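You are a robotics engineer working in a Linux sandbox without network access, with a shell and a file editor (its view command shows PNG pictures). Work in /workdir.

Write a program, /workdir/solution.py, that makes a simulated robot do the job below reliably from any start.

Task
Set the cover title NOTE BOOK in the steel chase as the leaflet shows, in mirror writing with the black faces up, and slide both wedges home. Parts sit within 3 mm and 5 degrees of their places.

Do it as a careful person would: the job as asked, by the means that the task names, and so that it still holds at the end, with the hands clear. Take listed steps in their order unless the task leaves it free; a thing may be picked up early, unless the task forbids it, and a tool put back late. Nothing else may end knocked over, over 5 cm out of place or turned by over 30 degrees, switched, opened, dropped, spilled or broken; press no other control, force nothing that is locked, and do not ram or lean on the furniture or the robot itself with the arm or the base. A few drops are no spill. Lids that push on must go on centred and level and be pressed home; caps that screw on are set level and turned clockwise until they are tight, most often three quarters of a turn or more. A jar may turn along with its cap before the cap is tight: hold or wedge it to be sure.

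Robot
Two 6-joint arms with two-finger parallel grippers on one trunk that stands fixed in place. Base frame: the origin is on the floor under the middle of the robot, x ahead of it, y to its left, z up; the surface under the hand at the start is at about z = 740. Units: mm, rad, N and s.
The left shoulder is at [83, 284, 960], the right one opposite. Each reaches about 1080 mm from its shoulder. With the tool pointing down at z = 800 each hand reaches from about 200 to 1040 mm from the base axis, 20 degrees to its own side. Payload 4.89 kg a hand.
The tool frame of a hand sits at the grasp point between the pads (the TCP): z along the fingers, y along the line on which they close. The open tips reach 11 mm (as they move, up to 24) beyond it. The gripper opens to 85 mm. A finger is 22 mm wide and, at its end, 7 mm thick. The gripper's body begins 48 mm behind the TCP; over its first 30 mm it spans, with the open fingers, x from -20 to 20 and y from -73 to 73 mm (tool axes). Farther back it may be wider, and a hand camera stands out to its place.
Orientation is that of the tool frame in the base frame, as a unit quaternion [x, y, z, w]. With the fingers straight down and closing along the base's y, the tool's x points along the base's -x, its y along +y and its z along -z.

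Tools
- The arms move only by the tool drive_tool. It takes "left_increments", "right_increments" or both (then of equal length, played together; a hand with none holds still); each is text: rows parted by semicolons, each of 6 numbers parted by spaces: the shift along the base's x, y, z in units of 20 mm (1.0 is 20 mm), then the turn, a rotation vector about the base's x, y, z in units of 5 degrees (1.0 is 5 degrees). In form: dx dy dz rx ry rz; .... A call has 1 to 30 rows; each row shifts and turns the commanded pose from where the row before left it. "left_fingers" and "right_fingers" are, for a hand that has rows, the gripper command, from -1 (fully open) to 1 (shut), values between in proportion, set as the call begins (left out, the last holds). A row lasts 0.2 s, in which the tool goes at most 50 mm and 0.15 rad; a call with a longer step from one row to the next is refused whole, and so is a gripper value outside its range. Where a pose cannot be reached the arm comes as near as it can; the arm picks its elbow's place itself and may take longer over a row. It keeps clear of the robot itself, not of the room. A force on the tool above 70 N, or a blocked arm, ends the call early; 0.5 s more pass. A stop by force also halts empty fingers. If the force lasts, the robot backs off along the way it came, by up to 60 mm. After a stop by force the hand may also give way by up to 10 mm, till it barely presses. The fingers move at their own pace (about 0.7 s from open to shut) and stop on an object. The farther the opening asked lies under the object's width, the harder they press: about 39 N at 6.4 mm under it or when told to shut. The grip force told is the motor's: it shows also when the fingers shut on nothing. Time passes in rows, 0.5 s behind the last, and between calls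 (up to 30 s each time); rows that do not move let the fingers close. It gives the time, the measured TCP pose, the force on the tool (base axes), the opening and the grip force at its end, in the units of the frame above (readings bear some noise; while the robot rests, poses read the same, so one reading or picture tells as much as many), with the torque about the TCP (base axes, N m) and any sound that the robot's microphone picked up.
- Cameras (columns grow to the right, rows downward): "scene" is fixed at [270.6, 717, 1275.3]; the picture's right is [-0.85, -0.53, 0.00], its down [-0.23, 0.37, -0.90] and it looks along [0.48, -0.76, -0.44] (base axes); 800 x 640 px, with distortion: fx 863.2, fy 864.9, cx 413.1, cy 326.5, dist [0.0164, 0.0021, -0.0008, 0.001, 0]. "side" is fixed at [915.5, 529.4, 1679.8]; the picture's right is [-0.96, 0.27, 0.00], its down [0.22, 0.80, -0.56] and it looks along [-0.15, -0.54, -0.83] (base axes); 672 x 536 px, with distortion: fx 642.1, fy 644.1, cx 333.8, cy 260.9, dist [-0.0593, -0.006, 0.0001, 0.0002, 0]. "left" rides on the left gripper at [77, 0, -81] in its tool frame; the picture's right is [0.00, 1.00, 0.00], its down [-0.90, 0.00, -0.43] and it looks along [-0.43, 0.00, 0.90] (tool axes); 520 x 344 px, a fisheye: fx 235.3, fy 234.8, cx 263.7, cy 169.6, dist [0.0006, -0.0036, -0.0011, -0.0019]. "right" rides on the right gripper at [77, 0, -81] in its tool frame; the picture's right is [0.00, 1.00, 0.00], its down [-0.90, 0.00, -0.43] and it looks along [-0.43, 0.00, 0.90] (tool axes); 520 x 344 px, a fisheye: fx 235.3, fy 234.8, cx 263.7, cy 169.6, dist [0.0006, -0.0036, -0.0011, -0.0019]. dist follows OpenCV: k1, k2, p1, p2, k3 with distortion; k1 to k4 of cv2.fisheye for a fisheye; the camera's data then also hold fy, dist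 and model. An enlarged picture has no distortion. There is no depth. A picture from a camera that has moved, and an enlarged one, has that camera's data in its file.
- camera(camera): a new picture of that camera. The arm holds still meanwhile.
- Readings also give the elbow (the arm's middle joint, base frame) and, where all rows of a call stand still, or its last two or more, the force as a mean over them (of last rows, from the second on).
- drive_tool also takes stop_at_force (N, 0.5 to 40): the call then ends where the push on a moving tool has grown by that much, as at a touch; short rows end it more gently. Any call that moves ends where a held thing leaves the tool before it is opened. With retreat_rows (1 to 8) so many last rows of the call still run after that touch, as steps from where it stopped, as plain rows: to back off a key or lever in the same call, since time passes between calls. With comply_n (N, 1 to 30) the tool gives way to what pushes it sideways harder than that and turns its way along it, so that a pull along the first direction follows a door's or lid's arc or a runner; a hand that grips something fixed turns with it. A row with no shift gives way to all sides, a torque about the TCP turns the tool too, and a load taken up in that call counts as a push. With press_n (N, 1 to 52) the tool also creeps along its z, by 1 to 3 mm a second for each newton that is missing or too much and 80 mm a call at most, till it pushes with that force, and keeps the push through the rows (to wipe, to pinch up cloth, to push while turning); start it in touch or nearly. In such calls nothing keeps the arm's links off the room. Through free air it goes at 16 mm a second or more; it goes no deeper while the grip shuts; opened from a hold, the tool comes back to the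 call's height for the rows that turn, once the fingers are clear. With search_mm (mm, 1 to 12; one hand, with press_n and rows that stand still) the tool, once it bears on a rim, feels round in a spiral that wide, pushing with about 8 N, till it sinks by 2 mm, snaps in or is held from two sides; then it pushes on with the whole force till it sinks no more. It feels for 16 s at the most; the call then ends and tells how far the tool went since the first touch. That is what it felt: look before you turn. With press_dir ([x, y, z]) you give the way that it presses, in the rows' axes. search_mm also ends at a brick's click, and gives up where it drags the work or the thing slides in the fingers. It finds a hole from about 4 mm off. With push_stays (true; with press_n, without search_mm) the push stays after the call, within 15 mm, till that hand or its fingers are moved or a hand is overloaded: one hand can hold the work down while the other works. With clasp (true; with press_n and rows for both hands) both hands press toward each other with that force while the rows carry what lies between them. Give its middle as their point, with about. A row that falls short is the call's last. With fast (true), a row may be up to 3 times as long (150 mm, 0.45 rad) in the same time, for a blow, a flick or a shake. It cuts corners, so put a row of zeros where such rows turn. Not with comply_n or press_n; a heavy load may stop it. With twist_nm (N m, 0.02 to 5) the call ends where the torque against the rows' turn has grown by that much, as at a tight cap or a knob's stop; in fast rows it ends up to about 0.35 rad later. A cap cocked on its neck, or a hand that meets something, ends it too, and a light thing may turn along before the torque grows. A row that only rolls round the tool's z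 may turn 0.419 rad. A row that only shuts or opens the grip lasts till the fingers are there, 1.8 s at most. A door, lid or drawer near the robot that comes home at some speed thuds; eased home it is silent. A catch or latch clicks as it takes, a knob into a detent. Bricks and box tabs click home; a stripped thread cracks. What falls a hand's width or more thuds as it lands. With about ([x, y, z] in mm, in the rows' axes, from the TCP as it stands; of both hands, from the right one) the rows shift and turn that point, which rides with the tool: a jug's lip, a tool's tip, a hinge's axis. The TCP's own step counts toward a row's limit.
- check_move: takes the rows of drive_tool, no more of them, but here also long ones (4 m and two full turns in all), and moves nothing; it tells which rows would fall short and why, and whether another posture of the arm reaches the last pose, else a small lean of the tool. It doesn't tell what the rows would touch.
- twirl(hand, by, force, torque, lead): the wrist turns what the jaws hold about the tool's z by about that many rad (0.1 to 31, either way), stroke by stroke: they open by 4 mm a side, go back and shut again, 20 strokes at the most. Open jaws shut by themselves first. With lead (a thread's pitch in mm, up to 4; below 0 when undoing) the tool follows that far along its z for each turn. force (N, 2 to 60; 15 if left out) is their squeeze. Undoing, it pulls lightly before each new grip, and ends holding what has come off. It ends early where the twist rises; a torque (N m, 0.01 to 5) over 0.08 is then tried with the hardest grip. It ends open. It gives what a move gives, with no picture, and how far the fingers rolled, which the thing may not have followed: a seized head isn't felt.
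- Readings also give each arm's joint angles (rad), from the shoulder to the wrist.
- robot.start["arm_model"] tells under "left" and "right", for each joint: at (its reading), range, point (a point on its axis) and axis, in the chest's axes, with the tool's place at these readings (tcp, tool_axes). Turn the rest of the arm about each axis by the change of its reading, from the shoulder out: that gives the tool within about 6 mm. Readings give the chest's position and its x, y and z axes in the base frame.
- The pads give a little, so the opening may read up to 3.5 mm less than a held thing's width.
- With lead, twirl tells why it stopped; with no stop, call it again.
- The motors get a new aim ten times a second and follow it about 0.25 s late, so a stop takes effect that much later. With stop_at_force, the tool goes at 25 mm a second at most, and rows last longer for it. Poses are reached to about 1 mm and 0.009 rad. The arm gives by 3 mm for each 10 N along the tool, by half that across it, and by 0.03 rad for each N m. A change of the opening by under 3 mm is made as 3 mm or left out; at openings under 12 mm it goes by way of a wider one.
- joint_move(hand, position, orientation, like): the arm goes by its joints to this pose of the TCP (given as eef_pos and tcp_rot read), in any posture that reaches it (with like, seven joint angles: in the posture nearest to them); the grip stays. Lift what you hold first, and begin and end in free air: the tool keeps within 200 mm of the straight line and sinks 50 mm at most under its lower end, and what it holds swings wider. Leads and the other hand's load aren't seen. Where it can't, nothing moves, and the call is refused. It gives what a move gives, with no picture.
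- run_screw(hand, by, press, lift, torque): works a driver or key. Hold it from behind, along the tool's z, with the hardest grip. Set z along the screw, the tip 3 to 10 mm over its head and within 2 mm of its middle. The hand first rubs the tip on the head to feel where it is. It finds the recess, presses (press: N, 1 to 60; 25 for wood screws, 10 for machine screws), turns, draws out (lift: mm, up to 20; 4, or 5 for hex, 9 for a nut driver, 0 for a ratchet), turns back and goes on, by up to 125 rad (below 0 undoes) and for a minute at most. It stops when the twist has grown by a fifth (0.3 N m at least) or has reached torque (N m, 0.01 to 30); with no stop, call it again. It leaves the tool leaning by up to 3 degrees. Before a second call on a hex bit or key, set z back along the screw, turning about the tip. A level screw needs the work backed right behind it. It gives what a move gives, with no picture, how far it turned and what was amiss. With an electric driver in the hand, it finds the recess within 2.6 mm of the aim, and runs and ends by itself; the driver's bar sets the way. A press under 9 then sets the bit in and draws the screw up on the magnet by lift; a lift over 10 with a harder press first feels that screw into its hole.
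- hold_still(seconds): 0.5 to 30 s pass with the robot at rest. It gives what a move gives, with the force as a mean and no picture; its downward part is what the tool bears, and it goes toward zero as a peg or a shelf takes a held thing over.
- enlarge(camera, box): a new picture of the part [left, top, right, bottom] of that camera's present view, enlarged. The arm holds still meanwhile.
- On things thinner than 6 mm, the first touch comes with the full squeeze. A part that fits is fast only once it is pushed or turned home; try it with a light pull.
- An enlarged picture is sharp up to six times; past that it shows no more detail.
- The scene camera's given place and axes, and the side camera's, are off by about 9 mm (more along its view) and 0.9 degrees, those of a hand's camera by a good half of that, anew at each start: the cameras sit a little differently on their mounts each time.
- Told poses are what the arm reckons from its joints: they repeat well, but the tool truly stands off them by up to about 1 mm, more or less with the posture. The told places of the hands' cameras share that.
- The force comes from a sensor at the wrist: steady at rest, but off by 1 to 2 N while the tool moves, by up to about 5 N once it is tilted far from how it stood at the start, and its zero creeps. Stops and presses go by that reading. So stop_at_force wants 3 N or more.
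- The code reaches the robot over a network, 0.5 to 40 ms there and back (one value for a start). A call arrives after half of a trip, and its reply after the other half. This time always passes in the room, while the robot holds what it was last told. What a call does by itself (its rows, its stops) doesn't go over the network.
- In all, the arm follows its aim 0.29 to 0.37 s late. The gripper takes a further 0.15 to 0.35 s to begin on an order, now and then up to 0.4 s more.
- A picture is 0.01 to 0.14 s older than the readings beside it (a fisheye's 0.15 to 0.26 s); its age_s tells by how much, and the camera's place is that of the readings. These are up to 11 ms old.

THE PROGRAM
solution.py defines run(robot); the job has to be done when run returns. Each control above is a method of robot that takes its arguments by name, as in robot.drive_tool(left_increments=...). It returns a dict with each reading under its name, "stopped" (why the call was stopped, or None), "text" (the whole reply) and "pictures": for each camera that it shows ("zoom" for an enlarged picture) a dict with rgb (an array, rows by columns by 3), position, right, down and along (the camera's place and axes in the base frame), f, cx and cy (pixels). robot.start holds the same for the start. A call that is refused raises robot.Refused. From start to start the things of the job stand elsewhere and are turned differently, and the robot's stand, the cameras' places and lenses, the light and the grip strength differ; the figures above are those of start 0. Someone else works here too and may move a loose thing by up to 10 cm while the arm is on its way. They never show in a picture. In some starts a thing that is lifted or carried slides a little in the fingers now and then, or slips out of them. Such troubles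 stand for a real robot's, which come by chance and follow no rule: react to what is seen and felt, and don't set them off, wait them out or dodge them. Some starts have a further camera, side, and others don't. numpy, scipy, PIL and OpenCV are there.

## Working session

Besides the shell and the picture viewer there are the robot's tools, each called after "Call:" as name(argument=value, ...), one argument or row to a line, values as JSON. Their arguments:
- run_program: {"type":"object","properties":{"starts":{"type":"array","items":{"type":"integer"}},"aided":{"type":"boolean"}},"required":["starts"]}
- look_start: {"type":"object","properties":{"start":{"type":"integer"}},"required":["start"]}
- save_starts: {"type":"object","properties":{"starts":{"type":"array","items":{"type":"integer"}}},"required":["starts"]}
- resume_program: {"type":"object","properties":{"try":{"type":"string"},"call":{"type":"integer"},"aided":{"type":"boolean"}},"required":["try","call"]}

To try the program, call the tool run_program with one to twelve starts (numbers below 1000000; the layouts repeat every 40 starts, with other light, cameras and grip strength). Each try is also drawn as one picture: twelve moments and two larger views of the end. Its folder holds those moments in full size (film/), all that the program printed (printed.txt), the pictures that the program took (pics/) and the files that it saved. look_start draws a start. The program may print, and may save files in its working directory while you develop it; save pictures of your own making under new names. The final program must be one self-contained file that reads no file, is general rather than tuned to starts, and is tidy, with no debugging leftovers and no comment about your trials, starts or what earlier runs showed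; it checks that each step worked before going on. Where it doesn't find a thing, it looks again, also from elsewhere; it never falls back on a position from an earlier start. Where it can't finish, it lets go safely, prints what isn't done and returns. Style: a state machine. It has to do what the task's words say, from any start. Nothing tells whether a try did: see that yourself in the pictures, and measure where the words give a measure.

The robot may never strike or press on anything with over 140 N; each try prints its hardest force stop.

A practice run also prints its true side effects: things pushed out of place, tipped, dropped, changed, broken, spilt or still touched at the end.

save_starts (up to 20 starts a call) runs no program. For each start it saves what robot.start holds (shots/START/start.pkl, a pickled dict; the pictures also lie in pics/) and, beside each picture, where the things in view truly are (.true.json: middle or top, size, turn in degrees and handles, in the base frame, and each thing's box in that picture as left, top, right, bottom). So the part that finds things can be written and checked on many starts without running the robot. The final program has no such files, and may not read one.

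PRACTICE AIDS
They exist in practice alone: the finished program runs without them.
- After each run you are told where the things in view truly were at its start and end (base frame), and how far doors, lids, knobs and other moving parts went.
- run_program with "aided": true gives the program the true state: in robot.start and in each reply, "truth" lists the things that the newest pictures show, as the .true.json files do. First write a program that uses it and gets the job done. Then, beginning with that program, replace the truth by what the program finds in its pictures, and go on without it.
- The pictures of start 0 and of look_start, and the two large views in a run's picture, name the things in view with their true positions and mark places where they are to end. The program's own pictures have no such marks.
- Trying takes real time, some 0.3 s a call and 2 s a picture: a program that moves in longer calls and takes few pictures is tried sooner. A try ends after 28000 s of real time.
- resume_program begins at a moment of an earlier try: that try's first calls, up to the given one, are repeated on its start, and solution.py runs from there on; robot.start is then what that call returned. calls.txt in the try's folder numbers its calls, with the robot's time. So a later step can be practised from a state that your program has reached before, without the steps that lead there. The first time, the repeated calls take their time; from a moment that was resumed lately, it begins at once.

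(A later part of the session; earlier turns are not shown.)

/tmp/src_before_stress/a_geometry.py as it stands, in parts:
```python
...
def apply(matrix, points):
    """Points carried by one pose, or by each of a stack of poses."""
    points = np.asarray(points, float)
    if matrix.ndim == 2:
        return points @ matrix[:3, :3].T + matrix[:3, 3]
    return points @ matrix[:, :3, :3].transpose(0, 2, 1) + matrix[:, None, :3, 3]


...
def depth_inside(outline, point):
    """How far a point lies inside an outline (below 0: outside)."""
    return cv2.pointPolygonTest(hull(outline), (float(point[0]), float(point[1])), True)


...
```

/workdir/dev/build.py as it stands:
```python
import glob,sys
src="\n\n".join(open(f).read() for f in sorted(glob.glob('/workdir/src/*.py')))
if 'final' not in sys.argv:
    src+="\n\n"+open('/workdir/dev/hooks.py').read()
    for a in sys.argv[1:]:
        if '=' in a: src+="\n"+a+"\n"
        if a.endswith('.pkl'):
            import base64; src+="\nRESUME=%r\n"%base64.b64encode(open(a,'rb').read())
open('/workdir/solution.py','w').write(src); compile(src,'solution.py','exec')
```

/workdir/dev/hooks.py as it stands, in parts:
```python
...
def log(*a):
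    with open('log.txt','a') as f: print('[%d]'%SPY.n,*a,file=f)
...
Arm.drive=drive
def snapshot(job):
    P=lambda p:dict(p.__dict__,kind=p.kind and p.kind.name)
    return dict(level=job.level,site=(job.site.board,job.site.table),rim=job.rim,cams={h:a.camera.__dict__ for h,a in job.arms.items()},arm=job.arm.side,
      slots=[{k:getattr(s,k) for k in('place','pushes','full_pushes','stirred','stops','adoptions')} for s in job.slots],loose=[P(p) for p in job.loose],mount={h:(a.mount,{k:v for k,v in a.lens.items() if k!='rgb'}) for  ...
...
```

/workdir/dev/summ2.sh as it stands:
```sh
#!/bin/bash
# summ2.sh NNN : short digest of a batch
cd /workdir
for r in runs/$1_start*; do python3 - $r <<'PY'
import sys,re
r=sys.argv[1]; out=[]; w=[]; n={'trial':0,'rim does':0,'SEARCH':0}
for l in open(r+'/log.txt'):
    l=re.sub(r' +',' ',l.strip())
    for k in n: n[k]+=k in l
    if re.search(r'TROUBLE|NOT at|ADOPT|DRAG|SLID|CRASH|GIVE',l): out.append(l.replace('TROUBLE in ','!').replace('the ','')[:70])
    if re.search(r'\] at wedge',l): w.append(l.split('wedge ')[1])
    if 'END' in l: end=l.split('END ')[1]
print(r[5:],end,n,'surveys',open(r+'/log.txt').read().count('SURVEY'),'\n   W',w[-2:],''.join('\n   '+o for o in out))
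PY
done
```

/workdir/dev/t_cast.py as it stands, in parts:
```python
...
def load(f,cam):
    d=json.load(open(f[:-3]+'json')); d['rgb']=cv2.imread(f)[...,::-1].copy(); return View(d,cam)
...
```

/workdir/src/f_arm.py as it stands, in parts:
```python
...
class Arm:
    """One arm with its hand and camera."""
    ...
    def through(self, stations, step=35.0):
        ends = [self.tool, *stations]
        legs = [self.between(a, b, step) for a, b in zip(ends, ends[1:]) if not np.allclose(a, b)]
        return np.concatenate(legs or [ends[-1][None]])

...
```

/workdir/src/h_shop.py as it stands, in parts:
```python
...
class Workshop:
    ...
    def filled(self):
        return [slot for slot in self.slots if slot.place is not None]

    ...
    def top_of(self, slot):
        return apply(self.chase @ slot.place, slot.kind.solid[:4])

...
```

View /tmp/a.png

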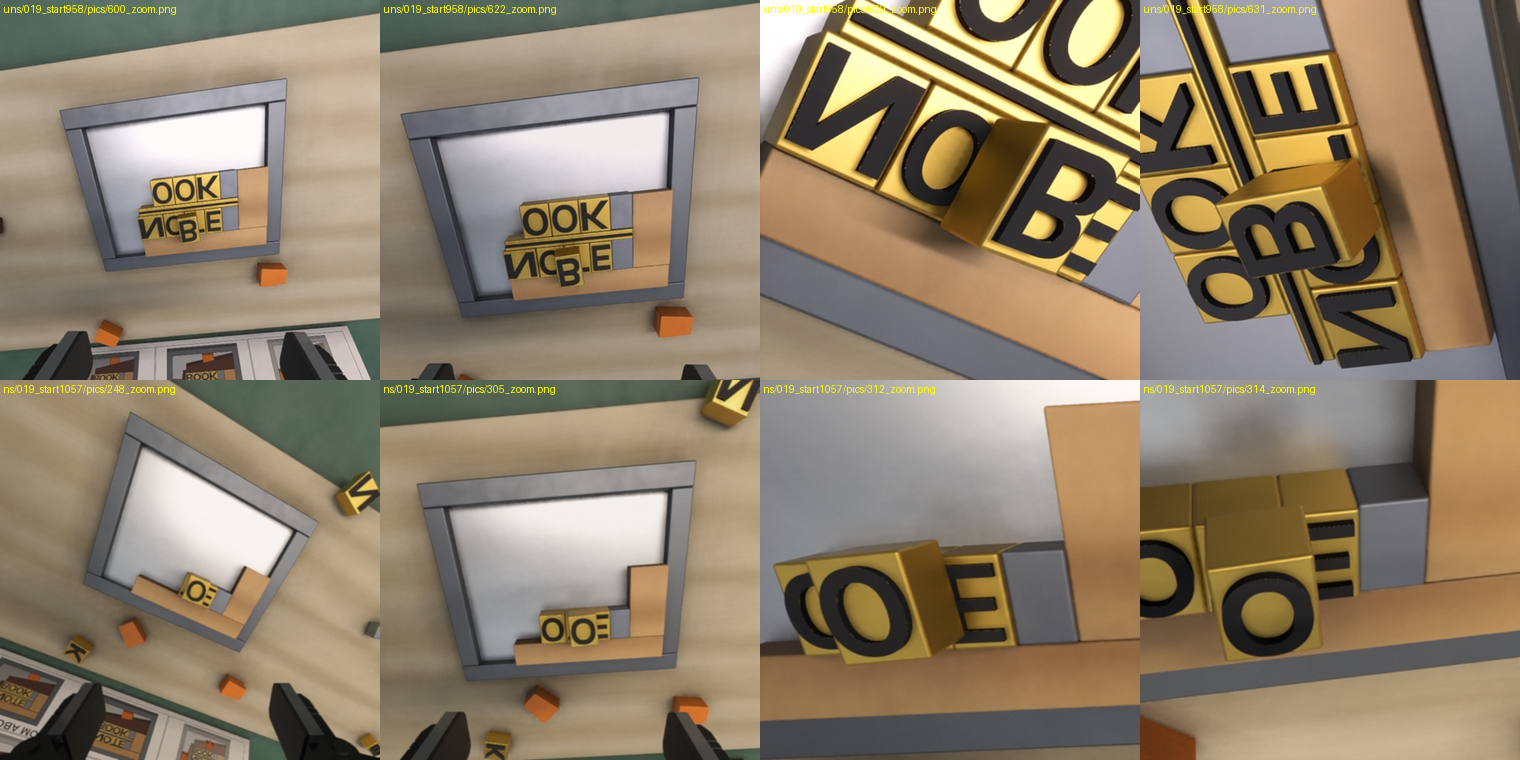

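```bash
cd /workdir; export OMP_NUM_THREADS=1 OPENBLAS_NUM_THREADS=1; cat > /tmp/ed.py <<'E'
import sys; sys.path.insert(0,'/workdir/dev'); from sub import sub
sub('dev/hooks.py','''def snapshot(job):''','''_route=Arm.route
def route(s,terrain,goal,opening,level,detours,shunned):
    st=_route(s,terrain,goal,opening,level,detours,shunned)
    if st is not None and s.load is not None and len(shunned):
        L=apply(s.through(st,4.0),s.load.mean(axis=0,keepdims=True))[:,0]
        d=max(depth_inside(JOB.top_of(q),p) for q in JOB.filled() for p in L)
        if d>-6: log('   OVER',JOB.part.kind.name,'%.0f'%d)
    return st
Arm.route=route
def snapshot(job):''')
sub('dev/summ2.sh','TROUBLE|NOT at','TROUBLE|OVER|NOT at')
E
python3 /tmp/ed.py; python3 dev/build.py MAX_CALLS=1300; awk 'length>120{print FILENAME": "FNR}' src/*.py
```

```text
(no output)
```

Call:
run_program(
  starts=[1015,1098,1140,1182,1223,1264,1310,1321,1362,1404,1446,1489],
  aided=true,
)

```text
start 1015: the program ran to its end; ended at 1272 s after 558 calls; force stops 0; side effects: none; picture: runs/020_start1015/film.png
truly, at the start (base frame, mm): steel chase middle [681.0, -170.0, 761.0], turned -90.0 degrees; long beech bar middle [831.0, -410.0, 761.0], turned -90.0 degrees; short beech block middle [606.0, -362.0, 761.0], turned 56.0 degrees; lead spacer middle [633.0, -7.0, 761.0], turned -106.0 degrees; brass letter e middle [817.0, 90.0, 764.0], turned 134.0 degrees; brass letter t middle [861.0, 63.0, 764.0], turned 49.0 degrees; brass letter o middle [815.0, 203.0, 764.0], turned -68.0 degrees; brass letter n middle [601.0, 193.0, 764.0], turned 174.0 degrees; lead spacer middle [750.0, 209.0, 761.0], turned -86.0 degrees; brass letter k middle [817.0, -236.0, 764.0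], turned 113.0 degrees; brass letter o middle [699.0, 208.0, 764.0], turned -85.0 degrees; brass letter o middle [563.0, -270.0, 764.0], turned -80.0 degrees; brass letter b middle [714.0, 17.0, 764.0], turned -55.0 degrees; brass line rule middle [880.0, -493.0, 764.0], turned 112.0 degrees; short tapered stick middle [524.0, -156.0, 755.0], turned -112.0 degrees; long tapered stick middle [753.0, -435.0, 761.0], turned 81.0 degrees
truly, at the end (base frame, mm): steel chase middle [681.0, -170.0, 761.0], turned -90.0 degrees; long beech bar middle [736.0, -151.0, 768.0], turned 90.0 degrees; short beech block middle [697.0, -100.0, 768.0], turned 90.0 degrees; lead spacer middle [714.0, -123.0, 768.0], turned 90.0 degrees; brass letter e middle [714.0, -141.0, 771.0], turned -90.0 degrees; brass letter t middle [714.0, -160.0, 771.0], turned -90.0 degrees; brass letter o middle [680.0, -188.0, 771.0], turned 90.0 degrees; brass letter n middle [714.0, -205.0, 771.0], turned -90.0 degrees; lead spacer middle [680.0, -123.0, 768.0], turned 90.0 degrees; brass letter k middle [680.0, -144.0, 771.0], turned -90.0 degrees; brass letter o middle [680.0, -166.0, 771.0], turned -90.0 degrees; brass letter o middle [714.0, -181.0, 771.0], turned 90.0 degrees; brass letter b middle [680.0, -209.0, 771.0], turned -90.0 degrees; brass line rule middle [697.0, -166.0, 771.0], turned 90.0 degrees; short tapered stick middle [707.0, -229.0, 768.0], turned -90.0 degrees; long tapered stick middle [647.0, -151.0, 768.0], turned -90.0 degrees
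The forme is set and locked.

start 1098: the program ran to its end; ended at 1158 s after 534 calls; force stops 0; side effects: none; picture: runs/020_start1098/film.png
truly, at the start (base frame, mm): steel chase middle [631.0, -170.0, 761.0], turned -90.0 degrees; long beech bar middle [818.0, -499.0, 761.0], turned 138.0 degrees; short beech block middle [477.0, -149.0, 749.0], turned -84.0 degrees; lead spacer middle [493.0, 148.0, 749.0], turned -142.0 degrees; brass letter e middle [638.0, 156.0, 764.0], turned 48.0 degrees; brass letter t middle [714.0, 65.0, 764.0], turned 74.0 degrees; brass letter o middle [727.0, 166.0, 764.0], turned 128.0 degrees; brass letter n middle [587.0, -2.0, 764.0], turned -97.0 degrees; lead spacer middle [828.0, 103.0, 761.0], turned 29.0 degrees; brass letter k middle [815.0, -58.0, 764.0], turned 3.0 degrees; brass letter o middle [643.0, -33.0, 764.0], turned -102.0 degrees; brass letter o middle [482.0, -107.0, 753.0], turned 117.0 degrees; brass letter b middle [821.0, 159.0, 764.0], turned -178.0 degrees; brass line rule middle [695.0, -426.0, 764.0], turned -40.0 degrees; short tapered stick middle [491.0, -430.0, 756.0], turned -41.0 degrees; long tapered stick middle [661.0, -525.0, 761.0], turned -26.0 degrees
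truly, at the end (base frame, mm): steel chase middle [631.0, -170.0, 761.0], turned -90.0 degrees; long beech bar middle [686.0, -151.0, 768.0], turned 90.0 degrees; short beech block middle [647.0, -100.0, 768.0], turned 90.0 degrees; lead spacer middle [630.0, -123.0, 768.0], turned -90.0 degrees; brass letter e middle [663.0, -140.0, 771.0], turned -90.0 degrees; brass letter t middle [663.0, -159.0, 771.0], turned -90.0 degrees; brass letter o middle [630.0, -166.0, 771.0], turned -90.0 degrees; brass letter n middle [663.0, -205.0, 771.0], turned -90.0 degrees; lead spacer middle [663.0, -123.0, 768.0], turned 90.0 degrees; brass letter k middle [630.0, -143.0, 771.0], turned -90.0 degrees; brass letter o middle [663.0, -181.0, 771.0], turned 90.0 degrees; brass letter o middle [630.0, -188.0, 771.0], turned 90.0 degrees; brass letter b middle [630.0, -209.0, 771.0], turned -90.0 degrees; brass line rule middle [647.0, -165.0, 771.0], turned -90.0 degrees; short tapered stick middle [657.0, -229.0, 768.0], turned -90.0 degrees; long tapered stick middle [597.0, -151.0, 768.0], turned -90.0 degrees
The forme is set and locked.

start 1140: the program ran to its end; ended at 1134 s after 519 calls; force stops 0; side effects: none; picture: runs/020_start1140/film.png
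truly, at the start (base frame, mm): steel chase middle [681.0, -270.0, 761.0], turned -90.0 degrees; long beech bar middle [776.0, -618.0, 761.0], turned 12.0 degrees; short beech block middle [542.0, -347.0, 756.0], turned -124.0 degrees; lead spacer middle [614.0, 110.0, 761.0], turned 99.0 degrees; brass letter e middle [667.0, 124.0, 764.0], turned 166.0 degrees; brass letter t middle [742.0, -4.0, 764.0], turned -1.0 degrees; brass letter o middle [777.0, 39.0, 764.0], turned -33.0 degrees; brass letter n middle [531.0, 23.0, 753.0], turned -114.0 degrees; lead spacer middle [688.0, -69.0, 761.0], turned -74.0 degrees; brass letter k middle [733.0, -85.0, 764.0], turned -83.0 degrees; brass letter o middle [824.0, 28.0, 764.0], turned 20.0 degrees; brass letter o middle [637.0, -63.0, 764.0], turned -139.0 degrees; brass letter b middle [735.0, 100.0, 764.0], turned 52.0 degrees; brass line rule middle [820.0, -549.0, 764.0], turned 37.0 degrees; short tapered stick middle [575.0, -505.0, 761.0], turned 101.0 degrees; long tapered stick middle [711.0, -510.0, 761.0], turned -90.0 degrees
truly, at the end (base frame, mm): steel chase middle [681.0, -270.0, 761.0], turned -90.0 degrees; long beech bar middle [736.0, -251.0, 768.0], turned 90.0 degrees; short beech block middle [697.0, -199.0, 768.0], turned 90.0 degrees; lead spacer middle [680.0, -223.0, 768.0], turned -90.0 degrees; brass letter e middle [714.0, -240.0, 771.0], turned -90.0 degrees; brass letter t middle [714.0, -259.0, 771.0], turned -90.0 degrees; brass letter o middle [680.0, -266.0, 771.0], turned 90.0 degrees; brass letter n middle [714.0, -305.0, 771.0], turned 90.0 degrees; lead spacer middle [714.0, -223.0, 768.0], turned 90.0 degrees; brass letter k middle [680.0, -243.0, 771.0], turned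 -90.0 degrees; brass letter o middle [680.0, -288.0, 771.0], turned 90.0 degrees; brass letter o middle [714.0, -280.0, 771.0], turned 90.0 degrees; brass letter b middle [680.0, -308.0, 771.0], turned -90.0 degrees; brass line rule middle [697.0, -265.0, 771.0], turned -90.0 degrees; short tapered stick middle [706.0, -328.0, 768.0], turned -90.0 degrees; long tapered stick middle [647.0, -251.0, 768.0], turned -90.0 degrees
The forme is set and locked.

start 1182: the program ran to its end; ended at 1337 s after 605 calls; force stops 0; side effects: none; picture: runs/020_start1182/film.png
truly, at the start (base frame, mm): steel chase middle [731.0, -120.0, 761.0], turned -90.0 degrees; long beech bar middle [942.0, -430.0, 759.0], turned -139.0 degrees; short beech block middle [599.0, -306.0, 758.0], turned 80.0 degrees; lead spacer middle [624.0, -53.0, 761.0], turned 160.0 degrees; brass letter e middle [956.0, 169.0, 753.0], turned -115.0 degrees; brass letter t middle [806.0, 218.0, 764.0], turned 80.0 degrees; brass letter o middle [865.0, 134.0, 764.0], turned 52.0 degrees; brass letter n middle [612.0, 192.0, 764.0], turned 132.0 degrees; lead spacer middle [754.0, 59.0, 761.0], turned -128.0 degrees; brass letter k middle [808.0, 70.0, 764.0], turned 95.0 degrees; brass letter o middle [854.0, 216.0, 764.0], turned -17.0 degrees; brass letter o middle [674.0, 227.0, 764.0], turned -63.0 degrees; brass letter b middle [810.0, 152.0, 764.0], turned 107.0 degrees; brass line rule middle [830.0, -390.0, 764.0], turned 108.0 degrees; short tapered stick middle [672.0, -436.0, 761.0], turned -4.0 degrees; long tapered stick middle [760.0, -360.0, 761.0], turned -90.0 degrees
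truly, at the end (base frame, mm): steel chase middle [731.0, -120.0, 761.0], turned -90.0 degrees; long beech bar middle [786.0, -101.0, 768.0], turned -90.0 degrees; short beech block middle [747.0, -50.0, 768.0], turned 90.0 degrees; lead spacer middle [763.0, -73.0, 768.0], turned -90.0 degrees; brass letter e middle [763.0, -91.0, 771.0], turned -90.0 degrees; brass letter t middle [763.0, -110.0, 771.0], turned -90.0 degrees; brass letter o middle [730.0, -116.0, 771.0], turned -90.0 degrees; brass letter n middle [763.0, -155.0, 771.0], turned 90.0 degrees; lead spacer middle [730.0, -73.0, 768.0], turned -90.0 degrees; brass letter k middle [730.0, -94.0, 771.0], turned -90.0 degrees; brass letter o middle [763.0, -131.0, 771.0], turned -90.0 degrees; brass letter o middle [730.0, -138.0, 771.0], turned -90.0 degrees; brass letter b middle [730.0, -159.0, 771.0], turned -90.0 degrees; brass line rule middle [747.0, -115.0, 771.0], turned -90.0 degrees; short tapered stick middle [757.0, -179.0, 768.0], turned -90.0 degrees; long tapered stick middle [697.0, -101.0, 768.0], turned -90.0 degrees
The forme is set and locked.

start 1223: the program did not end by itself; ended at 391 s after 184 calls; force stops 0; side effects: none; picture: runs/020_start1223/film.png
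truly, at the start (base frame, mm): steel chase middle [681.0, -70.0, 761.0], turned -90.0 degrees; long beech bar middle [833.0, -377.0, 761.0], turned 87.0 degrees; short beech block middle [525.0, -231.0, 749.0], turned 110.0 degrees; lead spacer middle [529.0, 166.0, 749.0], turned 98.0 degrees; brass letter e middle [748.0, 235.0, 764.0], turned -133.0 degrees; brass letter t middle [722.0, 315.0, 764.0], turned -1.0 degrees; brass letter o middle [690.0, 63.0, 764.0], turned -132.0 degrees; brass letter n middle [582.0, 187.0, 764.0], turned 71.0 degrees; lead spacer middle [767.0, 289.0, 761.0], turned 103.0 degrees; brass letter k middle [794.0, 81.0, 764.0], turned 163.0 degrees; brass letter o middle [870.0, 242.0, 764.0], turned -134.0 degrees; brass letter o middle [587.0, 110.0, 764.0], turned 80.0 degrees; brass letter b middle [907.0, 203.0, 753.0], turned -77.0 degrees; brass line rule middle [767.0, -294.0, 764.0], turned 92.0 degrees; short tapered stick middle [590.0, -370.0, 761.0], turned 120.0 degrees; long tapered stick middle [710.0, -310.0, 761.0], turned -90.0 degrees
truly, at the end (base frame, mm): steel chase middle [681.0, -70.0, 761.0], turned -90.0 degrees; long beech bar middle [736.0, -51.0, 768.0], turned -90.0 degrees; short beech block middle [697.0, 0.0, 768.0], turned 90.0 degrees; lead spacer middle [713.0, -23.0, 768.0], turned -90.0 degrees; brass letter e middle [713.0, -41.0, 771.0], turned -90.0 degrees; brass letter t middle [722.0, 315.0, 764.0], turned -1.0 degrees; brass letter o middle [690.0, 63.0, 764.0], turned -132.0 degrees; brass letter n middle [582.0, 187.0, 764.0], turned 71.0 degrees; lead spacer middle [767.0, 289.0, 761.0], turned 103.0 degrees; brass letter k middle [794.0, 81.0, 764.0], turned 163.0 degrees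; brass letter o middle [870.0, 242.0, 764.0], turned -134.0 degrees; brass letter o middle [587.0, 110.0, 764.0], turned 80.0 degrees; brass letter b middle [907.0, 203.0, 753.0], turned -77.0 degrees; brass line rule middle [767.0, -294.0, 764.0], turned 92.0 degrees; short tapered stick middle [590.0, -370.0, 761.0], turned 120.0 degrees; long tapered stick middle [711.0, -310.0, 761.0], turned -90.0 degrees

start 1264: the program ran to its end; ended at 1268 s after 595 calls; force stops 0; side effects: none; picture: runs/020_start1264/film.png
truly, at the start (base frame, mm): steel chase middle [631.0, -270.0, 761.0], turned -90.0 degrees; long beech bar middle [790.0, -594.0, 761.0], turned 122.0 degrees; short beech block middle [595.0, -596.0, 761.0], turned 89.0 degrees; lead spacer middle [491.0, 27.0, 749.0], turned -44.0 degrees; brass letter e middle [685.0, 26.0, 764.0], turned 17.0 degrees; brass letter t middle [741.0, 48.0, 764.0], turned 68.0 degrees; brass letter o middle [677.0, 85.0, 764.0], turned 43.0 degrees; brass letter n middle [479.0, -137.0, 753.0], turned -159.0 degrees; lead spacer middle [759.0, 88.0, 761.0], turned -114.0 degrees; brass letter k middle [755.0, -269.0, 764.0], turned -91.0 degrees; brass letter o middle [706.0, -23.0, 764.0], turned 64.0 degrees; brass letter o middle [494.0, -64.0, 756.0], turned -114.0 degrees; brass letter b middle [802.0, 49.0, 764.0], turned 52.0 degrees; brass line rule middle [721.0, -510.0, 764.0], turned -90.0 degrees; short tapered stick middle [496.0, -487.0, 749.0], turned 176.0 degrees; long tapered stick middle [661.0, -510.0, 761.0], turned -90.0 degrees
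truly, at the end (base frame, mm): steel chase middle [631.0, -270.0, 761.0], turned -90.0 degrees; long beech bar middle [686.0, -251.0, 768.0], turned -90.0 degrees; short beech block middle [647.0, -199.0, 768.0], turned -90.0 degrees; lead spacer middle [664.0, -223.0, 768.0], turned -90.0 degrees; brass letter e middle [664.0, -240.0, 771.0], turned -90.0 degrees; brass letter t middle [664.0, -259.0, 771.0], turned -90.0 degrees; brass letter o middle [630.0, -288.0, 771.0], turned -90.0 degrees; brass letter n middle [664.0, -305.0, 771.0], turned -90.0 degrees; lead spacer middle [630.0, -223.0, 768.0], turned -90.0 degrees; brass letter k middle [630.0, -243.0, 771.0], turned -90.0 degrees; brass letter o middle [630.0, -266.0, 771.0], turned 90.0 degrees; brass letter o middle [664.0, -280.0, 771.0], turned -90.0 degrees; brass letter b middle [630.0, -308.0, 771.0], turned -90.0 degrees; brass line rule middle [647.0, -266.0, 771.0], turned -90.0 degrees; short tapered stick middle [657.0, -328.0, 768.0], turned -90.0 degrees; long tapered stick middle [597.0, -251.0, 768.0], turned -90.0 degrees
The forme is set and locked.

start 1310: the program ran to its end; ended at 1312 s after 597 calls; force stops 0; side effects: none; picture: runs/020_start1310/film.png
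truly, at the start (base frame, mm): steel chase middle [681.0, -120.0, 761.0], turned -90.0 degrees; long beech bar middle [866.0, -378.0, 761.0], turned -89.0 degrees; short beech block middle [592.0, -278.0, 761.0], turned 38.0 degrees; lead spacer middle [562.0, -94.0, 761.0], turned -42.0 degrees; brass letter e middle [692.0, 116.0, 764.0], turned 129.0 degrees; brass letter t middle [717.0, 39.0, 764.0], turned -153.0 degrees; brass letter o middle [796.0, 195.0, 764.0], turned 44.0 degrees; brass letter n middle [571.0, 15.0, 764.0], turned 179.0 degrees; lead spacer middle [766.0, 249.0, 761.0], turned 38.0 degrees; brass letter k middle [839.0, 15.0, 764.0], turned 8.0 degrees; brass letter o middle [671.0, 275.0, 764.0], turned -21.0 degrees; brass letter o middle [610.0, 228.0, 764.0], turned -33.0 degrees; brass letter b middle [688.0, 196.0, 764.0], turned -91.0 degrees; brass line rule middle [768.0, -410.0, 764.0], turned 86.0 degrees; short tapered stick middle [638.0, -448.0, 761.0], turned -7.0 degrees; long tapered stick middle [711.0, -360.0, 761.0], turned -90.0 degrees
truly, at the end (base frame, mm): steel chase middle [681.0, -120.0, 761.0], turned -90.0 degrees; long beech bar middle [736.0, -101.0, 768.0], turned 90.0 degrees; short beech block middle [697.0, -50.0, 768.0], turned 90.0 degrees; lead spacer middle [714.0, -73.0, 768.0], turned 90.0 degrees; brass letter e middle [714.0, -90.0, 771.0], turned -90.0 degrees; brass letter t middle [714.0, -109.0, 771.0], turned -90.0 degrees; brass letter o middle [714.0, -130.0, 771.0], turned 90.0 degrees; brass letter n middle [714.0, -155.0, 771.0], turned -90.0 degrees; lead spacer middle [680.0, -73.0, 768.0], turned -90.0 degrees; brass letter k middle [680.0, -93.0, 771.0], turned -90.0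 degrees; brass letter o middle [680.0, -138.0, 771.0], turned 90.0 degrees; brass letter o middle [680.0, -116.0, 771.0], turned -90.0 degrees; brass letter b middle [680.0, -159.0, 771.0], turned -90.0 degrees; brass line rule middle [697.0, -116.0, 771.0], turned 90.0 degrees; short tapered stick middle [707.0, -178.0, 768.0], turned -90.0 degrees; long tapered stick middle [647.0, -101.0, 768.0], turned -90.0 degrees
The forme is set and locked.

start 1321: the program ran to its end; ended at 1247 s after 556 calls; force stops 0; side effects: none; picture: runs/020_start1321/film.png
truly, at the start (base frame, mm): steel chase middle [730.0, -263.0, 761.0], turned -88.0 degrees; long beech bar middle [920.0, -514.0, 761.0], turned -84.0 degrees; short beech block middle [694.0, -472.0, 761.0], turned 9.0 degrees; lead spacer middle [669.0, 45.0, 761.0], turned -170.0 degrees; brass letter e middle [819.0, 126.0, 764.0], turned -88.0 degrees; brass letter t middle [731.0, 99.0, 764.0], turned -49.0 degrees; brass letter o middle [779.0, 7.0, 764.0], turned -54.0 degrees; brass letter n middle [625.0, 150.0, 764.0], turned -92.0 degrees; lead spacer middle [869.0, 135.0, 761.0], turned -34.0 degrees; brass letter k middle [857.0, -120.0, 764.0], turned 127.0 degrees; brass letter o middle [906.0, 51.0, 764.0], turned -23.0 degrees; brass letter o middle [594.0, -28.0, 752.0], turned 70.0 degrees; brass letter b middle [756.0, 153.0, 764.0], turned -49.0 degrees; brass line rule middle [824.0, -488.0, 764.0], turned 88.0 degrees; short tapered stick middle [590.0, -322.0, 757.0], turned -74.0 degrees; long tapered stick middle [760.0, -460.0, 761.0], turned -90.0 degrees
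truly, at the end (base frame, mm): steel chase middle [730.0, -263.0, 761.0], turned -89.0 degrees; long beech bar middle [785.0, -243.0, 768.0], turned 91.0 degrees; short beech block middle [744.0, -192.0, 768.0], turned -89.0 degrees; lead spacer middle [761.0, -215.0, 768.0], turned -89.0 degrees; brass letter e middle [762.0, -233.0, 771.0], turned -89.0 degrees; brass letter t middle [762.0, -252.0, 771.0], turned -89.0 degrees; brass letter o middle [729.0, -259.0, 771.0], turned 91.0 degrees; brass letter n middle [763.0, -297.0, 771.0], turned -89.0 degrees; lead spacer middle [728.0, -216.0, 768.0], turned 91.0 degrees; brass letter k middle [728.0, -237.0, 771.0], turned -89.0 degrees; brass letter o middle [730.0, -281.0, 771.0], turned 91.0 degrees; brass letter o middle [763.0, -273.0, 771.0], turned 91.0 degrees; brass letter b middle [730.0, -302.0, 771.0], turned -89.0 degrees; brass line rule middle [746.0, -258.0, 771.0], turned -89.0 degrees; short tapered stick middle [758.0, -321.0, 768.0], turned -89.0 degrees; long tapered stick middle [695.0, -245.0, 768.0], turned -89.0 degrees
The forme is set and locked.

start 1362: the program ran to its end; ended at 1437 s after 628 calls; force stops 0; side effects: none; picture: runs/020_start1362/film.png
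truly, at the start (base frame, mm): steel chase middle [781.0, -170.0, 761.0], turned -90.0 degrees; long beech bar middle [948.0, -484.0, 761.0], turned 60.0 degrees; short beech block middle [721.0, -476.0, 761.0], turned -61.0 degrees; lead spacer middle [630.0, 75.0, 749.0], turned 174.0 degrees; brass letter e middle [787.0, 211.0, 764.0], turned -76.0 degrees; brass letter t middle [880.0, 142.0, 764.0], turned -92.0 degrees; brass letter o middle [849.0, 97.0, 764.0], turned -105.0 degrees; brass letter n middle [628.0, -91.0, 753.0], turned 71.0 degrees; lead spacer middle [923.0, 138.0, 761.0], turned -2.0 degrees; brass letter k middle [904.0, 28.0, 764.0], turned -132.0 degrees; brass letter o middle [861.0, 186.0, 764.0], turned 69.0 degrees; brass letter o middle [704.0, 211.0, 764.0], turned 90.0 degrees; brass letter b middle [776.0, 170.0, 764.0], turned -120.0 degrees; brass line rule middle [872.0, -455.0, 764.0], turned -97.0 degrees; short tapered stick middle [621.0, -253.0, 749.0], turned -127.0 degrees; long tapered stick middle [811.0, -410.0, 761.0], turned -90.0 degrees
truly, at the end (base frame, mm): steel chase middle [781.0, -170.0, 761.0], turned -90.0 degrees; long beech bar middle [836.0, -152.0, 768.0], turned 90.0 degrees; short beech block middle [797.0, -100.0, 768.0], turned 90.0 degrees; lead spacer middle [813.0, -123.0, 768.0], turned 90.0 degrees; brass letter e middle [813.0, -141.0, 771.0], turned -90.0 degrees; brass letter t middle [813.0, -160.0, 771.0], turned -90.0 degrees; brass letter o middle [813.0, -181.0, 771.0], turned 90.0 degrees; brass letter n middle [813.0, -205.0, 771.0], turned -90.0 degrees; lead spacer middle [780.0, -123.0, 768.0], turned 90.0 degrees; brass letter k middle [780.0, -144.0, 771.0], turned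 -90.0 degrees; brass letter o middle [780.0, -166.0, 771.0], turned -90.0 degrees; brass letter o middle [780.0, -188.0, 771.0], turned 90.0 degrees; brass letter b middle [780.0, -209.0, 771.0], turned -90.0 degrees; brass line rule middle [797.0, -166.0, 771.0], turned 90.0 degrees; short tapered stick middle [807.0, -229.0, 768.0], turned -90.0 degrees; long tapered stick middle [747.0, -151.0, 768.0], turned -90.0 degrees
The forme is set and locked.

start 1404: the program ran to its end; ended at 1206 s after 552 calls; force stops 0; side effects: none; picture: runs/020_start1404/film.png
truly, at the start (base frame, mm): steel chase middle [631.0, -220.0, 761.0], turned -90.0 degrees; long beech bar middle [826.0, -492.0, 761.0], turned -17.0 degrees; short beech block middle [484.0, -223.0, 755.0], turned -49.0 degrees; lead spacer middle [514.0, -42.0, 761.0], turned 116.0 degrees; brass letter e middle [823.0, 24.0, 764.0], turned 29.0 degrees; brass letter t middle [648.0, -34.0, 764.0], turned 51.0 degrees; brass letter o middle [722.0, 176.0, 764.0], turned 70.0 degrees; brass letter n middle [594.0, 171.0, 764.0], turned 0.0 degrees; lead spacer middle [694.0, 6.0, 761.0], turned -67.0 degrees; brass letter k middle [750.0, -200.0, 764.0], turned -179.0 degrees; brass letter o middle [643.0, 173.0, 764.0], turned -136.0 degrees; brass letter o middle [485.0, -155.0, 751.0], turned -6.0 degrees; brass letter b middle [747.0, 88.0, 764.0], turned 3.0 degrees; brass line rule middle [721.0, -460.0, 764.0], turned -90.0 degrees; short tapered stick middle [474.0, -440.0, 749.0], turned -132.0 degrees; long tapered stick middle [661.0, -460.0, 761.0], turned -90.0 degrees
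truly, at the end (base frame, mm): steel chase middle [631.0, -220.0, 761.0], turned -90.0 degrees; long beech bar middle [686.0, -201.0, 768.0], turned -90.0 degrees; short beech block middle [647.0, -150.0, 768.0], turned 90.0 degrees; lead spacer middle [663.0, -173.0, 768.0], turned 90.0 degrees; brass letter e middle [663.0, -191.0, 771.0], turned -90.0 degrees; brass letter t middle [663.0, -210.0, 771.0], turned -90.0 degrees; brass letter o middle [630.0, -238.0, 771.0], turned 90.0 degrees; brass letter n middle [663.0, -255.0, 771.0], turned 90.0 degrees; lead spacer middle [630.0, -173.0, 768.0], turned -90.0 degrees; brass letter k middle [630.0, -194.0, 771.0], turned -90.0 degrees; brass letter o middle [630.0, -216.0, 771.0], turned -90.0 degrees; brass letter o middle [663.0, -231.0, 771.0], turned 90.0 degrees; brass letter b middle [630.0, -259.0, 771.0], turned -90.0 degrees; brass line rule middle [647.0, -215.0, 771.0], turned 90.0 degrees; short tapered stick middle [657.0, -279.0, 768.0], turned -90.0 degrees; long tapered stick middle [597.0, -202.0, 768.0], turned -90.0 degrees
The forme is set and locked.

start 1446: the program ran to its end; ended at 1412 s after 618 calls; force stops 0; side effects: none; picture: runs/020_start1446/film.png
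truly, at the start (base frame, mm): steel chase middle [681.0, -170.0, 761.0], turned -90.0 degrees; long beech bar middle [849.0, -505.0, 761.0], turned -170.0 degrees; short beech block middle [566.0, -318.0, 761.0], turned 50.0 degrees; lead spacer middle [586.0, 103.0, 761.0], turned -123.0 degrees; brass letter e middle [907.0, 82.0, 753.0], turned 105.0 degrees; brass letter t middle [811.0, 68.0, 764.0], turned 107.0 degrees; brass letter o middle [758.0, 167.0, 764.0], turned 170.0 degrees; brass letter n middle [539.0, -240.0, 753.0], turned -147.0 degrees; lead spacer middle [713.0, 103.0, 761.0], turned 88.0 degrees; brass letter k middle [775.0, -316.0, 764.0], turned -171.0 degrees; brass letter o middle [674.0, 207.0, 764.0], turned 135.0 degrees; brass letter o middle [536.0, 196.0, 751.0], turned -24.0 degrees; brass letter b middle [766.0, 101.0, 764.0], turned -144.0 degrees; brass line rule middle [808.0, -458.0, 764.0], turned -179.0 degrees; short tapered stick middle [650.0, -356.0, 761.0], turned 18.0 degrees; long tapered stick middle [797.0, -397.0, 761.0], turned 3.0 degrees
truly, at the end (base frame, mm): steel chase middle [681.0, -170.0, 761.0], turned -90.0 degrees; long beech bar middle [736.0, -151.0, 768.0], turned 90.0 degrees; short beech block middle [697.0, -100.0, 768.0], turned -90.0 degrees; lead spacer middle [680.0, -123.0, 768.0], turned -90.0 degrees; brass letter e middle [713.0, -140.0, 771.0], turned -90.0 degrees; brass letter t middle [713.0, -159.0, 771.0], turned -90.0 degrees; brass letter o middle [713.0, -181.0, 771.0], turned 90.0 degrees; brass letter n middle [713.0, -205.0, 771.0], turned -90.0 degrees; lead spacer middle [713.0, -123.0, 768.0], turned -90.0 degrees; brass letter k middle [680.0, -143.0, 771.0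], turned -90.0 degrees; brass letter o middle [680.0, -166.0, 771.0], turned 90.0 degrees; brass letter o middle [680.0, -188.0, 771.0], turned 90.0 degrees; brass letter b middle [680.0, -209.0, 771.0], turned -90.0 degrees; brass line rule middle [697.0, -165.0, 771.0], turned 90.0 degrees; short tapered stick middle [707.0, -229.0, 768.0], turned -90.0 degrees; long tapered stick middle [647.0, -151.0, 768.0], turned -90.0 degrees
The forme is set and locked.

start 1489: the program ran to its end; ended at 1394 s after 618 calls; force stops 0; side effects: none; picture: runs/020_start1489/film.png
truly, at the start (base frame, mm): steel chase middle [731.0, -70.0, 761.0], turned -90.0 degrees; long beech bar middle [855.0, -414.0, 761.0], turned -8.0 degrees; short beech block middle [617.0, -260.0, 761.0], turned -67.0 degrees; lead spacer middle [591.0, 95.0, 749.0], turned 119.0 degrees; brass letter e middle [887.0, 225.0, 764.0], turned 71.0 degrees; brass letter t middle [743.0, 179.0, 764.0], turned 127.0 degrees; brass letter o middle [808.0, 313.0, 764.0], turned 107.0 degrees; brass letter n middle [674.0, 265.0, 764.0], turned -55.0 degrees; lead spacer middle [754.0, 310.0, 761.0], turned -153.0 degrees; brass letter k middle [903.0, -89.0, 764.0], turned -54.0 degrees; brass letter o middle [866.0, 169.0, 764.0], turned -163.0 degrees; brass letter o middle [588.0, -180.0, 752.0], turned -18.0 degrees; brass letter b middle [829.0, 232.0, 764.0], turned -49.0 degrees; brass line rule middle [848.0, -327.0, 764.0], turned 8.0 degrees; short tapered stick middle [608.0, -329.0, 760.0], turned 65.0 degrees; long tapered stick middle [761.0, -310.0, 761.0], turned -90.0 degrees
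truly, at the end (base frame, mm): steel chase middle [731.0, -70.0, 761.0], turned -90.0 degrees; long beech bar middle [786.0, -51.0, 768.0], turned 90.0 degrees; short beech block middle [747.0, 0.0, 768.0], turned 90.0 degrees; lead spacer middle [763.0, -23.0, 768.0], turned -90.0 degrees; brass letter e middle [763.0, -40.0, 771.0], turned -90.0 degrees; brass letter t middle [763.0, -59.0, 771.0], turned -90.0 degrees; brass letter o middle [730.0, -88.0, 771.0], turned -90.0 degrees; brass letter n middle [763.0, -105.0, 771.0], turned 90.0 degrees; lead spacer middle [730.0, -23.0, 768.0], turned -90.0 degrees; brass letter k middle [730.0, -43.0, 771.0], turned -90.0 degrees; brass letter o middle [730.0, -66.0, 771.0], turned 90.0 degrees; brass letter o middle [763.0, -81.0, 771.0], turned 90.0 degrees; brass letter b middle [730.0, -109.0, 771.0], turned -90.0 degrees; brass line rule middle [747.0, -66.0, 771.0], turned 90.0 degrees; short tapered stick middle [757.0, -129.0, 768.0], turned -90.0 degrees; long tapered stick middle [697.0, -51.0, 768.0], turned -90.0 degrees
The forme is set and locked.
```

```bash
cd /workdir; export OMP_NUM_THREADS=1 OPENBLAS_NUM_THREADS=1; cat runs/020_start1223/printed.txt | tail -20; tail -8 runs/020_start1223/log.txt | cut -c1-200; tail -3 runs/020_start1223/calls.txt; ls runs/020_start1223 | head -30 | tr '\n' ' '; df -h /workdir | tail -1; free -m | head -2
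```

```text
[166]    rec 2 l K r0.91 [793.9 80.5 763.5] yaw 164 face 1 tilt 0 low 753.0 | T k d[-0.1 -0.5 1. ] yaw+0.7 tilt 0
[166] CHOOSE 4 T [587.5 109.7 765. ] e 2
[171]    rec 2 r O r0.81 [586.9 109.4 763.5] yaw -100 face 1 tilt 0 low 753.0 | T o d[-0.1 -0.6 1. ] yaw+0.4 tilt 0
[171] CHOOSE 4 T [583.2 186.1 765. ] e 3
[176]    rec 2 l N r0.84 [581.6 186.5 763.5] yaw 71 face 1 tilt 0 low 753.0 | T n d[-0.4 -0.5 1. ] yaw-0.2 tilt 0
[176] CHOOSE 4 T [908.8 202.4 753. ] e 4
[180]    rec 2 l B r0.89 [906.1 202. 753.5] yaw 101 face 2 tilt 90 low 741.0 | T b d[ 0.6 -0.7 0.5] yaw-2.1 tilt 90
[182]    rec 3 l E r0.87 [905.8 202.2 753.5] yaw 101 face 2 tilt 90 low 741.0 | T b d[ 0.3 -0.5 0.5] yaw-2.0 tilt 90
182 383.1 s enlarge
183 390.9 s drive_tool
184 391.0 s enlarge
calls.txt d053_rec.jpg d072_check.jpg d076_rec.jpg d095_check.jpg d100_rec.jpg d120_check.jpg d124_rec.jpg d129_rec.jpg d142_rec.jpg d161_check.jpg d166_rec.jpg d171_rec.jpg d176_rec.jpg d180_rec.jpg d182_rec.jpg film film.png log.txt pics printed.txt solution.py state049.pkl state072.pkl state095.pkl state120.pkl state124.pkl state138.pkl state161.pkl state166.pkl /dev/vda        252G   14G   68G  17% /
               total        used        free      shared  buff/cache   available
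Mem:            3984         385        3039          13         809        3599
```

```bash
cd /workdir; bash dev/summ2.sh 020 2>&1 | cut -c1-130 | grep -v "^ *File\|Traceback\|NameError\|\^\^"
```

```text
020_start1015 calls 558 pics 115 sim 1272.4 real 1704 cpu 192 troubles 1 {'trial': 0, 'rim does': 2, 'SEARCH': 1} surveys 1 
   W ['r1.00 [-1. 0.1] 0.0deg', 'r1.00 [-0.4 -1.1] 0.0deg'] 
   [322] OVER K 1
   [324] OVER K -3
   [375] !carry : part slipped out of fingers
020_start1098 calls 534 pics 113 sim 1158.2 real 1615 cpu 189 troubles 0 {'trial': 0, 'rim does': 0, 'SEARCH': 1} surveys 1 
   W ['r1.00 [-1. -0.] 0.0deg', 'r1.00 [-0.1 -1.1] 0.0deg'] 
020_start1140 calls 519 pics 111 sim 1134.0 real 1597 cpu 153 troubles 0 {'trial': 0, 'rim does': 0, 'SEARCH': 1} surveys 1 
   W ['r1.00 [-0.6 -0.1] 0.0deg', 'r1.00 [-0.2 0.5] 0.0deg'] 
020_start1182 calls 605 pics 123 sim 1336.7 real 1788 cpu 194 troubles 0 {'trial': 0, 'rim does': 0, 'SEARCH': 0} surveys 1 
   W ['r1.00 [-0.9 -0. ] 0.0deg', 'r1.00 [-0.5 -0.8] 0.0deg'] 
020_start1264 calls 595 pics 130 sim 1267.8 real 1754 cpu 173 troubles 5 {'trial': 0, 'rim does': 1, 'SEARCH': 5} surveys 1 
   W ['r1.00 [-0.9 -0.2] 0.0deg', 'r1.00 [-0.6 -1.2] 0.0deg'] 
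   [104] !carry : part slipped out of fingers
   [196] !carry : part slipped out of fingers
   [210] !carry : part slipped out of fingers
   [281] !pick : part slipped out of fingers
   [295] !pick : fingers did not close on part
020_start1310 calls 597 pics 126 sim 1312.4 real 1749 cpu 170 troubles 3 {'trial': 0, 'rim does': 0, 'SEARCH': 4} surveys 1 
   W ['r0.99 [-0.9 -0.1] 0.0deg', 'r1.00 [-0.6 -0.9] 0.0deg'] 
   [137] !carry : part slipped out of fingers
   [151] !carry : part slipped out of fingers
   [160] ADOPTED
   [312] !carry : part slipped out of fingers
020_start1321 calls 556 pics 118 sim 1247.1 real 1732 cpu 201 troubles 1 {'trial': 0, 'rim does': 0, 'SEARCH': 2} surveys 1 
   W ['r1.00 [-1.1 0.2] 0.0deg', 'r1.00 [-0.2 -1. ] 0.0deg'] 
   [424] !pick : fingers did not close on part
   [537] OVER wedge 7
020_start1362 calls 628 pics 131 sim 1437.5 real 1912 cpu 241 troubles 0 {'trial': 0, 'rim does': 1, 'SEARCH': 1} surveys 1 
   W ['r1.00 [-0.9 0.2] 0.0deg', 'r1.00 [-0.1 -1. ] 0.0deg'] 
   [544] OVER long stick 14
   [546] OVER long stick 15
020_start1404 calls 552 pics 116 sim 1206.2 real 1668 cpu 166 troubles 0 {'trial': 1, 'rim does': 0, 'SEARCH': 0} surveys 1 
   W ['r1.00 [ 0. -0.2] 0.0deg', 'r1.00 [-0.5 -1. ] 0.0deg'] 
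   [436] SLID [ 0.5 -0.2 4.1] [-0. 8.1 0.5] | T stick d[ 0.7 -1.4 -3.6] y
   [450] SLID [ 4.4 -0.2 -0.2] [-0. 10.7 0.7] | T stick d[ 0.5 -5.1 1.6] 
   [464] SLID [ 1.7 -0.4 3.9] [-0. 8.4 0.3] | T stick d[ 0.4 -2.4 -2.6] y
   [478] SLID [0. 0.2 5.3] [ 0. 6.9 -0.2] | T stick d[-0. -0.3 -4.9] yaw-
020_start1446 calls 618 pics 135 sim 1412.2 real 1883 cpu 253 troubles 2 {'trial': 2, 'rim does': 1, 'SEARCH': 3} surveys 1 
   W ['r0.99 [-1.5 0.2] 0.0deg', 'r1.00 [-0.6 -1.1] 0.0deg'] 
   [158] !pick : part slipped out of fingers
   [293] !carry : part slipped out of fingers
   [596] OVER wedge 10
   [598] OVER wedge 9
020_start1489 calls 618 pics 133 sim 1393.8 real 1813 cpu 194 troubles 2 {'trial': 2, 'rim does': 1, 'SEARCH': 3} surveys 1 
   W ['r1.00 [-0.7 0. ] 0.0deg', 'r1.00 [-0.4 -1.4] 0.0deg'] 
   [104] !pick : fingers did not close on part
   [433] OVER O 6
   [435] OVER O 6
   [536] !pick : fingers did not close on part
```

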